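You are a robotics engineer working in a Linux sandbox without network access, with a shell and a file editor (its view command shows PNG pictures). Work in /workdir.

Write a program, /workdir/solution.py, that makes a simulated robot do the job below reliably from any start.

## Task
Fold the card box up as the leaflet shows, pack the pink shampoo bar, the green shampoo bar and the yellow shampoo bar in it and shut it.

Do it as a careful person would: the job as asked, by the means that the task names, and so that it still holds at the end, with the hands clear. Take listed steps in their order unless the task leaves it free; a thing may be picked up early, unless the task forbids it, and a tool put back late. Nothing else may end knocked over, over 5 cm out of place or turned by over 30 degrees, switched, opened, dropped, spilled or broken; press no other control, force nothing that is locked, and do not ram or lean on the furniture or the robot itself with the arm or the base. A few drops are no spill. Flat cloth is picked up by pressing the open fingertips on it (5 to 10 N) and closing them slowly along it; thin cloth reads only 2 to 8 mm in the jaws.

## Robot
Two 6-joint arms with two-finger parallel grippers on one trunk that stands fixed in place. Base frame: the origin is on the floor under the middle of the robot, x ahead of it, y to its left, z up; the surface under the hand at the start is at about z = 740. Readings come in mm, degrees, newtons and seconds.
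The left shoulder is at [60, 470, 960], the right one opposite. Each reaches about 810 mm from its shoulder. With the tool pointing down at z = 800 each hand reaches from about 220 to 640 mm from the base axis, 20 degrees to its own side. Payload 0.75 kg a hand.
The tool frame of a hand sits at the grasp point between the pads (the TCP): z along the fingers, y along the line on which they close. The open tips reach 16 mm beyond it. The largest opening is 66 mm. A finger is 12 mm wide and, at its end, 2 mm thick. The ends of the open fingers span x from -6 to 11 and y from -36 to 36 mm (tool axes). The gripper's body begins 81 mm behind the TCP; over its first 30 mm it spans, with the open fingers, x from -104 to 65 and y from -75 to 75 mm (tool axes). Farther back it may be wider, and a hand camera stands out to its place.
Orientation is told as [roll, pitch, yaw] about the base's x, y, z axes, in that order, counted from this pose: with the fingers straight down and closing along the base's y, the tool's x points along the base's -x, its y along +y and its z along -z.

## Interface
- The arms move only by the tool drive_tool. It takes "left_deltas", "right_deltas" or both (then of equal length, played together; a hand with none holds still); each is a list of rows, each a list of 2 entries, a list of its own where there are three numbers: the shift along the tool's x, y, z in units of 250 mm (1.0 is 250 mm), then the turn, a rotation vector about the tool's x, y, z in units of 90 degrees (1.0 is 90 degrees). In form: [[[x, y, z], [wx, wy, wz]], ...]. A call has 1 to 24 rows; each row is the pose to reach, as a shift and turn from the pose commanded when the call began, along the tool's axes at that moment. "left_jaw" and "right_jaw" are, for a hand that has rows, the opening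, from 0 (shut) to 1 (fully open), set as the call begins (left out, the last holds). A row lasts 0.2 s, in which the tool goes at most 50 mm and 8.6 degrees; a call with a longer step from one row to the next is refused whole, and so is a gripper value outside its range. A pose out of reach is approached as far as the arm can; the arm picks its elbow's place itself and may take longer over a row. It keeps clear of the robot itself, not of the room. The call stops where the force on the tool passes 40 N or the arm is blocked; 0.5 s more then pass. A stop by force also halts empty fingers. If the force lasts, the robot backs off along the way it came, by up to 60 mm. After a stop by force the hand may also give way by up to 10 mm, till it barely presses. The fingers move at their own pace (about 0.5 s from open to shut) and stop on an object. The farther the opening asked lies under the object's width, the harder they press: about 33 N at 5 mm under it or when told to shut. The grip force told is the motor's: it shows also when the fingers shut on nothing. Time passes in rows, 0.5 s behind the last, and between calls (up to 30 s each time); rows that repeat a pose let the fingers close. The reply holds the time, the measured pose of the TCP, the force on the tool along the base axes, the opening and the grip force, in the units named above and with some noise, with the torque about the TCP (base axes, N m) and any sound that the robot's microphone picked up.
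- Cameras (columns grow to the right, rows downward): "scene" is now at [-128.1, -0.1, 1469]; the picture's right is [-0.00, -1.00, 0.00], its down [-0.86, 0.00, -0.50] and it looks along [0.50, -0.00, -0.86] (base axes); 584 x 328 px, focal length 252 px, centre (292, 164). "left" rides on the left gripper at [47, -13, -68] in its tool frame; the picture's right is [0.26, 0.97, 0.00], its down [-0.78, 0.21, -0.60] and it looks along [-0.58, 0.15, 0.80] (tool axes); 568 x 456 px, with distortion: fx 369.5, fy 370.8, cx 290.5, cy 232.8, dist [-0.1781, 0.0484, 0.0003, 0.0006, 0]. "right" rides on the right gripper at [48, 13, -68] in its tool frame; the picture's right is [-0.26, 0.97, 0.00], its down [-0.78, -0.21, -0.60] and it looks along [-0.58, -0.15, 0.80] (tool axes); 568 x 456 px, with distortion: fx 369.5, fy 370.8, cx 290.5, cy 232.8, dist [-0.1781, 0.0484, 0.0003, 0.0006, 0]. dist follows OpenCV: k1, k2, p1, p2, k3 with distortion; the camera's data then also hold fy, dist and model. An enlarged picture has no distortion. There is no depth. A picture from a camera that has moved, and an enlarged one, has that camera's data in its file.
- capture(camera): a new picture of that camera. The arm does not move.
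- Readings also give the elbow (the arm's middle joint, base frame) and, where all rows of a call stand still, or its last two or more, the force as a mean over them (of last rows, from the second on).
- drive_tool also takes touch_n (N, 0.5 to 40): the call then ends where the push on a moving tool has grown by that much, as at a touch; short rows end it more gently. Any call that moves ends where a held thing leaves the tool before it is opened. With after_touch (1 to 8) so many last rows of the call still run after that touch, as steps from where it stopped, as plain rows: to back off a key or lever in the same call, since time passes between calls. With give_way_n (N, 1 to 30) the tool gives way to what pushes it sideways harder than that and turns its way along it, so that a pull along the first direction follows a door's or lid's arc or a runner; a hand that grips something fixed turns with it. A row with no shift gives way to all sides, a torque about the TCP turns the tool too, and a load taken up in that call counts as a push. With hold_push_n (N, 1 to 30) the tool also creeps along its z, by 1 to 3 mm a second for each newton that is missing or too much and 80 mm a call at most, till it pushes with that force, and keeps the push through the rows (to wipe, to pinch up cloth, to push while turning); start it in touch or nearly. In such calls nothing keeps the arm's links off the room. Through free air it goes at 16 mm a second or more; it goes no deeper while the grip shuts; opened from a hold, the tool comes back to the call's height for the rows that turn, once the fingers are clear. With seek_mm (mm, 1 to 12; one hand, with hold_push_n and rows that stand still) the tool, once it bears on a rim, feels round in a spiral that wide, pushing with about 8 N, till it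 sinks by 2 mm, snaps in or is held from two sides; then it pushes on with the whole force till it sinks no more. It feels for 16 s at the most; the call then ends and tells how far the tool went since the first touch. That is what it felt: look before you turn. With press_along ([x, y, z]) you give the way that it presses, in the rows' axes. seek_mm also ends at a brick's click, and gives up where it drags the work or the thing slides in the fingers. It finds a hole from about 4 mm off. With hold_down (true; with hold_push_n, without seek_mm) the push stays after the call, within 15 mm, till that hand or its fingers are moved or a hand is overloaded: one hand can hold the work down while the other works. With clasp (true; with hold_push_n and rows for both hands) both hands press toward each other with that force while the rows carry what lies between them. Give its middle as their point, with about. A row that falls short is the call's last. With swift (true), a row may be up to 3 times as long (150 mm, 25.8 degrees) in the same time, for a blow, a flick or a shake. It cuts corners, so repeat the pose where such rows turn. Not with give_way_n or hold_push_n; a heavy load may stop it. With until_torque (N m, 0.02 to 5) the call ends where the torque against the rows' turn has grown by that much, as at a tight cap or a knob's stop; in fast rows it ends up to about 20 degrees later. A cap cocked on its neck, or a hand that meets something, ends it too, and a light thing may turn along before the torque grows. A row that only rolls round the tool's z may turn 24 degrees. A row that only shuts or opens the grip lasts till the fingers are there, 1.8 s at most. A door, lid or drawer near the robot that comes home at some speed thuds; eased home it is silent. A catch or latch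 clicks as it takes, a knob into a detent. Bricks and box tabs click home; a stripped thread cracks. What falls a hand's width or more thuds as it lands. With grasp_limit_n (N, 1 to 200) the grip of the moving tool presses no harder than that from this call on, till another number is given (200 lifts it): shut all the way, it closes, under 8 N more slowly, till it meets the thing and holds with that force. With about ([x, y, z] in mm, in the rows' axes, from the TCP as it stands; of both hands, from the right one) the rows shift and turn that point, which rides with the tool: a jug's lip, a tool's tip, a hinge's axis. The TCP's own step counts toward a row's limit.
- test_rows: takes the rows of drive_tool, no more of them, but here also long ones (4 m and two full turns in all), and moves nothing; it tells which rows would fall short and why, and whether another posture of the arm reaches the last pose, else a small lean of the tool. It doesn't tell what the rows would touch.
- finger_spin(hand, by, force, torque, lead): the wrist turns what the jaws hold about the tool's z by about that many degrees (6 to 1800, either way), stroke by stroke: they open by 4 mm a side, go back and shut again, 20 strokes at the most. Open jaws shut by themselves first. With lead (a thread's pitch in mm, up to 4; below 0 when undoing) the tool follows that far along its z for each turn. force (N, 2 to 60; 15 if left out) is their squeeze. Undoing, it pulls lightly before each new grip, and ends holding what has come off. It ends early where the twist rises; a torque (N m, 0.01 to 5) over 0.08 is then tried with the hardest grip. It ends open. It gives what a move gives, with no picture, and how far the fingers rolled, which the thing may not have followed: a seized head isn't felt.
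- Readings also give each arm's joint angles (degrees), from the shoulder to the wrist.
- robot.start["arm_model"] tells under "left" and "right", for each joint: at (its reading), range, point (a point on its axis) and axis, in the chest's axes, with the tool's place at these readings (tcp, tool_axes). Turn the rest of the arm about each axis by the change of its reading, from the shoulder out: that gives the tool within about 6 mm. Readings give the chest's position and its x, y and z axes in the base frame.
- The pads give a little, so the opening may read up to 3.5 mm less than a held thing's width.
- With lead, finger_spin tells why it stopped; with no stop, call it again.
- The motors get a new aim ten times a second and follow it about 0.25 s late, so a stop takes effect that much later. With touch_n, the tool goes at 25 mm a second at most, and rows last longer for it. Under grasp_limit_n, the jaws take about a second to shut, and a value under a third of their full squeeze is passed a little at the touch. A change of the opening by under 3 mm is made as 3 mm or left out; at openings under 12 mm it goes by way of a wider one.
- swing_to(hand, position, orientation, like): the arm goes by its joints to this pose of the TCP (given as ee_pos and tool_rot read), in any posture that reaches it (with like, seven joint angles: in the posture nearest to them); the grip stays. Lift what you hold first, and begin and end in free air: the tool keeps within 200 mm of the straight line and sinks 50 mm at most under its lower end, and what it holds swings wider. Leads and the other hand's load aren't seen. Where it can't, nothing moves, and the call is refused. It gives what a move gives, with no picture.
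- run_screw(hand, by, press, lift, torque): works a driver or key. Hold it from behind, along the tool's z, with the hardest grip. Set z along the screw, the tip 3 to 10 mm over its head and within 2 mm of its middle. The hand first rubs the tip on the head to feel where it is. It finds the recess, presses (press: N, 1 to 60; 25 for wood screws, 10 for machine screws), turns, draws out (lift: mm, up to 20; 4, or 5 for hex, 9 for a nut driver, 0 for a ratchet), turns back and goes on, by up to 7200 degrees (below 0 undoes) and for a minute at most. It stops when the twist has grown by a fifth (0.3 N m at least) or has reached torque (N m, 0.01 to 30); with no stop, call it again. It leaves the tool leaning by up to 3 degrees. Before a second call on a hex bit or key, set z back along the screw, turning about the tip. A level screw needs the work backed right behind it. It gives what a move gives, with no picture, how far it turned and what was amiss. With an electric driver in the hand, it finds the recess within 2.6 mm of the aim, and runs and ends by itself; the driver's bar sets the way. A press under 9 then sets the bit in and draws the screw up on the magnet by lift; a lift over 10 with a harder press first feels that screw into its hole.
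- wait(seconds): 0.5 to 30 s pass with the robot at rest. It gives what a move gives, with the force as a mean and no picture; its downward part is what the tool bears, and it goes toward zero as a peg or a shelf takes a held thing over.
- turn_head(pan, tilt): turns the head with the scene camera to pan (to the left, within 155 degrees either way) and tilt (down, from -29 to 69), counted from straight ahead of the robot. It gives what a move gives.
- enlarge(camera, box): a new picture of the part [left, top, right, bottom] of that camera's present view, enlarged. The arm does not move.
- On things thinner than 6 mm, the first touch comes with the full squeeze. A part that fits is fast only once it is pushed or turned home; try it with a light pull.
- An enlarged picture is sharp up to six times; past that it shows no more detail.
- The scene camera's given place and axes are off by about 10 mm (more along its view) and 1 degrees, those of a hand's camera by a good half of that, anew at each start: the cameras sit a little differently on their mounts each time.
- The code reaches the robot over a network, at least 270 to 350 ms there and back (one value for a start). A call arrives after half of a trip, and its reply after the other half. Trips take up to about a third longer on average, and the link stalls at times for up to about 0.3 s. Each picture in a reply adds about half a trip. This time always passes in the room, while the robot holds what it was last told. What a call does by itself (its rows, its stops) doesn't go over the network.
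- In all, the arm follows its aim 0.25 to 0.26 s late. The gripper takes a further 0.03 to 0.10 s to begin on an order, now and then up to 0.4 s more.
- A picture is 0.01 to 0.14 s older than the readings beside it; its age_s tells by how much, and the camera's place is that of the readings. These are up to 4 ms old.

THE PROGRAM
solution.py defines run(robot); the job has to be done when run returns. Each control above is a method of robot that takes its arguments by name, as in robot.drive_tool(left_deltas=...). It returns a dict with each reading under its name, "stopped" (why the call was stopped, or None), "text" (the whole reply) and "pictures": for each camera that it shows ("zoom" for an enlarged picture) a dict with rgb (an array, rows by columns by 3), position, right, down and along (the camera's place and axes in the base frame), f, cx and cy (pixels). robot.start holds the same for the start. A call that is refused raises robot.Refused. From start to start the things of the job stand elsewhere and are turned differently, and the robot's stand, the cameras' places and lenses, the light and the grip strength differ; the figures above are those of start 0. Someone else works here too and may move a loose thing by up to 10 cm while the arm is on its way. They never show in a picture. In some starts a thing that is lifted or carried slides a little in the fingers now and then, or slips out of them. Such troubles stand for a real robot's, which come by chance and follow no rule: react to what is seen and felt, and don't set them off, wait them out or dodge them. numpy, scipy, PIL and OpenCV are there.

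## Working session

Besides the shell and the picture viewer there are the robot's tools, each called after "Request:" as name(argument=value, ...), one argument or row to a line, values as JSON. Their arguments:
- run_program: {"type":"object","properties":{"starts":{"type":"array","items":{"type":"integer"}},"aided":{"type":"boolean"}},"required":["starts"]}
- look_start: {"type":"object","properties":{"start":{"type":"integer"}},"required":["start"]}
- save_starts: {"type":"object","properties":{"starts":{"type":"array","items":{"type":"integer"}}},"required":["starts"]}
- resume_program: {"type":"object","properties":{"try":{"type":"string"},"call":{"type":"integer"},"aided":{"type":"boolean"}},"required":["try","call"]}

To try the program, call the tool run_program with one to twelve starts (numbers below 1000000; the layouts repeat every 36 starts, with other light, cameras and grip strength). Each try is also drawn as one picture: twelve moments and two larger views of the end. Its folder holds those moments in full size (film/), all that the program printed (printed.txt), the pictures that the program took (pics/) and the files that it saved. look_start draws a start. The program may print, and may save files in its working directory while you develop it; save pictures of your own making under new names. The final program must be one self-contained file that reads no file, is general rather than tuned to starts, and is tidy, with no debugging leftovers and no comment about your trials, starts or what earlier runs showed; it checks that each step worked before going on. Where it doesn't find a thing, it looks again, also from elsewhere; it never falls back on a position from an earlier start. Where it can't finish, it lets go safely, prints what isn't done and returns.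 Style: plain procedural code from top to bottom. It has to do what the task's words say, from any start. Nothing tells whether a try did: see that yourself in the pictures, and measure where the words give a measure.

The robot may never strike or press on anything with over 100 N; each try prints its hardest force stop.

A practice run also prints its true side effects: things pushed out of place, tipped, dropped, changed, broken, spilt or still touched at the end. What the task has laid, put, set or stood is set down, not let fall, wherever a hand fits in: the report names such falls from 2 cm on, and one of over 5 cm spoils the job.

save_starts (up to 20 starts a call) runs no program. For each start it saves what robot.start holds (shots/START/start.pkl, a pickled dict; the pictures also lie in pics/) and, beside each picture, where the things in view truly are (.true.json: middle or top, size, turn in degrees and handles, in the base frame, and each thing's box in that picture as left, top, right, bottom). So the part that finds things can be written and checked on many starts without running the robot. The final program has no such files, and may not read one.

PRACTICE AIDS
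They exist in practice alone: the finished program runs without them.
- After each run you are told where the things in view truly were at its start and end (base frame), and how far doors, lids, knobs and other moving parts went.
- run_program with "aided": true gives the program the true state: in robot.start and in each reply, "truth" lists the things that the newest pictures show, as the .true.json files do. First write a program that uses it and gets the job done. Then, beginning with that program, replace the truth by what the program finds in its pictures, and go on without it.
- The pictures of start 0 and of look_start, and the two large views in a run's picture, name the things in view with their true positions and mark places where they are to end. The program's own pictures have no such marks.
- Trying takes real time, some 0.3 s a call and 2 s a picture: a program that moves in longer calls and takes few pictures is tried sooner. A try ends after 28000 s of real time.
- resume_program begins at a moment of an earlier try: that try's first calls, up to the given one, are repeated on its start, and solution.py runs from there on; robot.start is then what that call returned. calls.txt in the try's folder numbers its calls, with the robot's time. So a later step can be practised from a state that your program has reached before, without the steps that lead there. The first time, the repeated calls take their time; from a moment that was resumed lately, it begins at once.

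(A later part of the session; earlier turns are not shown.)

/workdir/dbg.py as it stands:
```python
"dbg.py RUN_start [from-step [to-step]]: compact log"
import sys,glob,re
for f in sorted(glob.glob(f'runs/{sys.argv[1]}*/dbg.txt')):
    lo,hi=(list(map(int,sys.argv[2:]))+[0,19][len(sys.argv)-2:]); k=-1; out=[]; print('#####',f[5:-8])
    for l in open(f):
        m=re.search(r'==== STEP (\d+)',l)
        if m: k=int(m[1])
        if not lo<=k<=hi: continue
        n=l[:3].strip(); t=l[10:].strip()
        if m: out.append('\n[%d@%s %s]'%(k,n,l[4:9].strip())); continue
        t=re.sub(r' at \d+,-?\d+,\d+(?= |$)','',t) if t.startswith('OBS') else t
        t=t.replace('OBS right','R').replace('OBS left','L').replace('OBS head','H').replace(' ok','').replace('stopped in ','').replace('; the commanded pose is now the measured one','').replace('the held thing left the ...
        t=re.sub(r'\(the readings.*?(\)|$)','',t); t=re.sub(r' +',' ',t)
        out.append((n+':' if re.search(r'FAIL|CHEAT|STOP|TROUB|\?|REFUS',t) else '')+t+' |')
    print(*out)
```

```bash
cd /workdir; export OMP_NUM_THREADS=1 OPENBLAS_NUM_THREADS=1; for s in 17 31 28 15; do python3 dbg.py 084_start$s 10 10 | sed 's/ tilt 0//g; s/BAR //g; s/  */ /g; s/\. / /g' | cut -c 1-1900 | head -3; done
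```

```text
##### 084_start17

[10@671 1562s] head pink at 602,317,748 e1.2 off [2 9 0.] 3 | head green at 520,278,748 e1.1 off [2 7 0.] -1 | head yellow at 438,241,748 e2.0 off [2 5 0.] -2 | head yellow at 438,240,748 e2.2 off [2 4 0.] -2 | H -6 -5 1.2 B 28/34 L 5/-2 | left yellow at 437,240,748 e0.8 off [1 4 0.] 0 | > take_bar yellow (array([437.7, 240.1, 772 ]), array([[-0.5, 0.9, 0 ], | .9, 0.5, -0 ], |  , 0 , -1 ]])) | left yellow at 437,240,748 e0.6 off [1 4 0.] 1 | > place_bar yellow 57 0 | left yellow at 287,-55,769 e0.4 off [ 5 4 -1.] 1 | head yellow at 291,-53,743 e2.3 off [11 4 0.] -0 | H -6 -5 1.2 B 28/34 L 5/-2 | left yellow | head yellow at 292,-53,743 e2.6 off [12 4 0.] -0 | H -6 -5 1.2 B 28/34 L 5/-2 | left yellow | head yellow at 292,-53,743 e2.7 off [13 4 0.] -0 | H -6 -5 1.2 B 28/34 L 5/-2 | left yellow | head yellow at 291,-53,743 e2.6 off [11 4 0.] -0 | H -6 -5 1.1 B 28/34 L 5/-2 | left yellow at 293,-52,743 e1.8 off [14 4 0.] 0 | > take_bar yellow (array([293.8, -52.6, 767 ]), array([[-1., -0., 0.], | ., 1., 0.], | ., 0., -1.]])) | left yellow at 285,-53,743 e0.6 off [5 4 1.] 1 | head yellow at 289,-49,743 e2.3 off [11 3 0.] 1 | H -6 -5 1.2 B 28/34 L 5/-2 | left yellow | head yellow at 289,-49,743 e2.2 off [11 3 0.] 1 | H -6 -5 1.2 B 28/34 L 5/-2 | left yellow | 742:TROUBLE the yellow bar is not in its place ['pack_bars:1686', 'pack_bar:1677'] | > let_go | 
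##### 084_start31

[10@611 1430s] head pink at 476,86,748 e0.9 off [-3 -1 0.] 1 | head green at 565,102,748 e0.7 off [-3 -2 0.] -1 | head yellow at 654,116,748 e2.3 off [-2 -3 0.] -8 | head pink at 476,86,748 e0.9 off [-3 -1 0.] 1 | H 4 -0 -0.3 | left pink at 477,84,748 e0.5 off [-3 -3 0.] -0 | > take_bar pink (array([477.1, 84.7, 772 ]), array([[-0.3, 1 , 0 ], |  , 0.3, -0 ], |  , 0 , -1 ]])) | left pink at 477,86,748 e0.3 off [-3 -2 0.] 1 | > place_bar pink 57 0 | left pink at 287,-54,766 e0.3 off [-4 2 -2.] 1 tilt 1 | head pink at 290,-56,743 e1.5 off [-1 -0 0.] 2 | H 4 -0 -0.3 | left pink at 292,-54,743 e1.7 off [1 2 0.] -5 | head green at 565,102,748 e0.6 off [-4 -2 0.] -1 | H 4 0 -0.3 | left green at 565,102,748 e0.5 off [-4 -2 0.] 0 | > take_bar green (array([561.7, 101.9, 771.7]), array([[-1 , -0 , 0.2], |  , 1 , 0 ], | .2, -0 , -1 ]])) | left green at 564,102,749 e0.5 off [-4 -2 2.] 1 | > place_bar green 0 12 | left green at 347,-59,770 e0.6 off [-2 1 -4.] -1 | head green at 346,-58,743 e1.6 off [-1 -1 0.] 2 | H 5 0 -0.3 | left green at 348,-55,743 e1.4 off [2 2 0.] -3 | head yellow at 654,116,748 e2.3 off [-2 -3 0.] -8 | H 4 0 -0.3 | left yellow at 655,118,748 e2.0 off [-2 -0 0.] 0 | > take_bar yellow (array([644.2, 116 , 767.5]), array([[-0.7, -0.2, 0.7], | .2, 1 , 0.2], | .7, 0 , -0.7]])) | 674:TROUBLE the left hand does not reach [644 116 768.] ['pack_bars:1686', 'pack_bar:1669', 'g:1861', 'take_bar:1619', 'go:271', 'drive:1830', 'drive:245', 'plan_rows:230'] | > let_go | 
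##### 084_start28

[10@670 1540s] head pink at 564,300,748 e1.1 off [-4 6 0.] 2 | head green at 542,211,748 e0.6 off [-6 5 0.] -1 | head yellow at 523,124,748 e1.7 off [-5 5 0.] -1 | head pink at 563,300,748 e1.0 off [-4 6 0.] 2 | H 6 -5 0.2 B 30/34 L 6/1 | left pink at 557,302,748 e0.7 off [-10 8 0.] 1 | > take_bar pink (array([557.9, 302.5, 772 ]), array([[-1 , 0.1, 0 ], | .1, 1 , -0 ], |  , 0 , -1 ]])) | left pink at 565,277,757 e2.2 off [-12 12 10.] -1 | head pink at 571,273,748 e1.1 off [-5 6 0.] 0 | H 6 -5 0.3 B 30/34 L 6/1 | left pink at 566,275,748 e0.7 off [-11 8 0.] 0 | > take_bar pink (array([566.2, 275 , 772 ]), array([[-1 , 0.1, 0 ], | .1, 1 , -0 ], |  , 0 , -1 ]])) | left pink at 566,275,748 e0.9 off [-10 8 1.] 0 | > place_bar pink 57 0 | left pink at 307,-61,771 e0.6 off [-7 5 1.] 0 | head pink at 311,-59,743 e1.5 off [-3 6 0.] 0 | H 6 -5 0.2 B 30/34 L 6/1 | left pink at 314,-58,743 e1.5 off [-0 7 0.] -1 | > take_bar pink (array([314.7, -58.8, 767 ]), array([[-1., 0., 0.], | ., 1., -0.], | ., 0., -1.]])) | left pink at 307,-60,744 e0.8 off [-7 6 2.] -0 | > place_bar pink 57 0 | left pink at 296,-59,768 e0.2 off [-7 6 -3.] 1 | head pink at 311,-57,743 e1.6 off [-1 6 0.] 2 | H 6 -5 0.2 B 30/34 L 6/1 | left pink at 312,-56,743 e1.5 off [-0 7 0.] -1 | head green at 543,211,748 e0.7 off [-6 5 0.] -1 | H 6 -5 0.2 B 30/34 L 6/1 | left green at 539,213,748 e0.6 off [-10 7 0.] -0 | > take_bar green (array([536.2, 214.9, 771.7]), array([[-0.9, 0.4, 0.2], | .4, 0.9, -0.1], | .2, 0 , -1 ]])) | left green at 539,214,748 e0.5 off [-10 7 0.] 0 | > place_bar green 0 12 | left green at 358,-60,773 e0.6 off [-7 6 2.] -0 tilt 1 | head green at 365,-61,743 e1.5 off [-3 6 0.] -0 | H 6 -5 0.2 B 30/34 L 6/1 | left green at 370,-59,743 e1.2 off [2 7 0.] -1 | > take_bar green (array([367.5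, -59.6, 766.7]), array([[-1 , 0 , 0.2], |  , 1 , -0 ], | .2, 0 , -1 ]])) | left green at 362,-61,747 e1.0 of
##### 084_start15

[10@678 1531s] head pink at 375,176,748 e1.0 off [-2 4 0.] -2 | head green at 464,183,748 e0.8 off [-3 5 0.] 1 | head yellow at 553,191,748 e2.7 off [-2 6 0.] 7 | head pink at 375,176,748 e1.0 off [-2 4 0.] -1 | H -0 -5 0.8 B 31/36 L 4/-1 | left pink at 373,176,748 e0.5 off [-4 3 0.] 1 | > take_bar pink (array([373.5, 176 , 772 ]), array([[-0.2, 1 , 0 ], |  , 0.2, -0 ], |  , 0 , -1 ]])) | left pink at 373,175,748 e0.4 off [-4 3 0.] 1 | > place_bar pink 57 0 | left pink at 300,-58,770 e0.3 off [-1 3 -1.] 1 tilt 1 | head pink at 301,-56,743 e1.6 off [3 3 0.] 4 | H -0 -4 0.7 B 31/36 L 4/-1 | left pink at 302,-56,743 e1.4 off [5 4 0.] 0 | head green at 463,183,748 e0.7 off [-2 5 0.] 1 | H -0 -4 0.8 B 31/36 L 4/-1 | left green at 463,183,748 e0.4 off [-2 4 0.] 1 | > take_bar green (array([461.6, 183.4, 771.8]), array([[-1 , 0.1, 0.1], | .1, 1 , -0 ], | .1, -0 , -1 ]])) | left green at 463,183,749 e0.5 off [-3 5 1.] 1 | > place_bar green 0 8 | left green at 348,-58,771 e0.5 off [-1 3 2.] 1 | head green at 359,-59,743 e1.6 off [4 4 0.] 1 | H -0 -4 0.7 B 31/36 L 4/-1 | left green at 360,-58,743 e1.0 off [6 4 0.] 0 | > take_bar green (array([357.5, -58.8, 766.7]), array([[-1 , 0 , 0.2], |  , 1 , -0 ], | .2, 0 , -1 ]])) | left green at 354,-59,745 e0.6 off [-1 4 2.] 1 | > place_bar green 0 12 | left green at 345,-57,770 e0.5 off [-2 3 1.] 1 tilt 1 | head green at 356,-60,743 e1.7 off [3 3 0.] 1 | H -0 -4 0.7 B 31/36 L 4/-1 | left green at 360,-58,743 e1.3 off [8 4 0.] -0 | > take_bar green (array([357.3, -58.8, 766.7]), array([[-1 , 0 , 0.2], |  , 1 , -0 ], | .2, 0 , -1 ]])) | left green at 352,-59,745 e0.6 off [-1 3 2.] 2 | head green at 356,-60,743 e1.5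 off [4 3 0.] 1 | H -0 -4 0.8 B 31/36 L 4/-1 | left green at 361,-58,743 e1.4 off [8 4 0.] -0 | > take_bar green (array([357.9, -58.5, 766.7]), array([[-1 , 0 , 0.2], |  , 1 , -0 ], | .2, -0 , -1 ]])) | left green at 352,-59,74
```

```bash
cd /workdir; ls; wc -l src/*
```

```text
b1.py
b2.py
bak
build.py
cal.pkl
dbg.py
dev
e1.py
ed.py
geo.py
lay.py
m.png
mock.py
mont.py
mv.py
pics
res.py
runs
shots
solution.py
src
st.py
start0
t.py
t10.py
t11.py
t12.py
t13.py
t14.py
t15.py
t16.py
t17.py
t2.py
t3.py
t4.py
t5.py
t6.py
t7.py
t8.py
t9.py
top.py
v1.py
v2.py
v3.py
vt.py
  312 src/1_arm.py
  342 src/2_sight.py
  239 src/3_look.py
  362 src/4_fold.py
  221 src/5_front.py
  213 src/6_pack.py
  106 src/7_run.py
   94 src/dev.py
   13 src/x1.py
 1902 total
```

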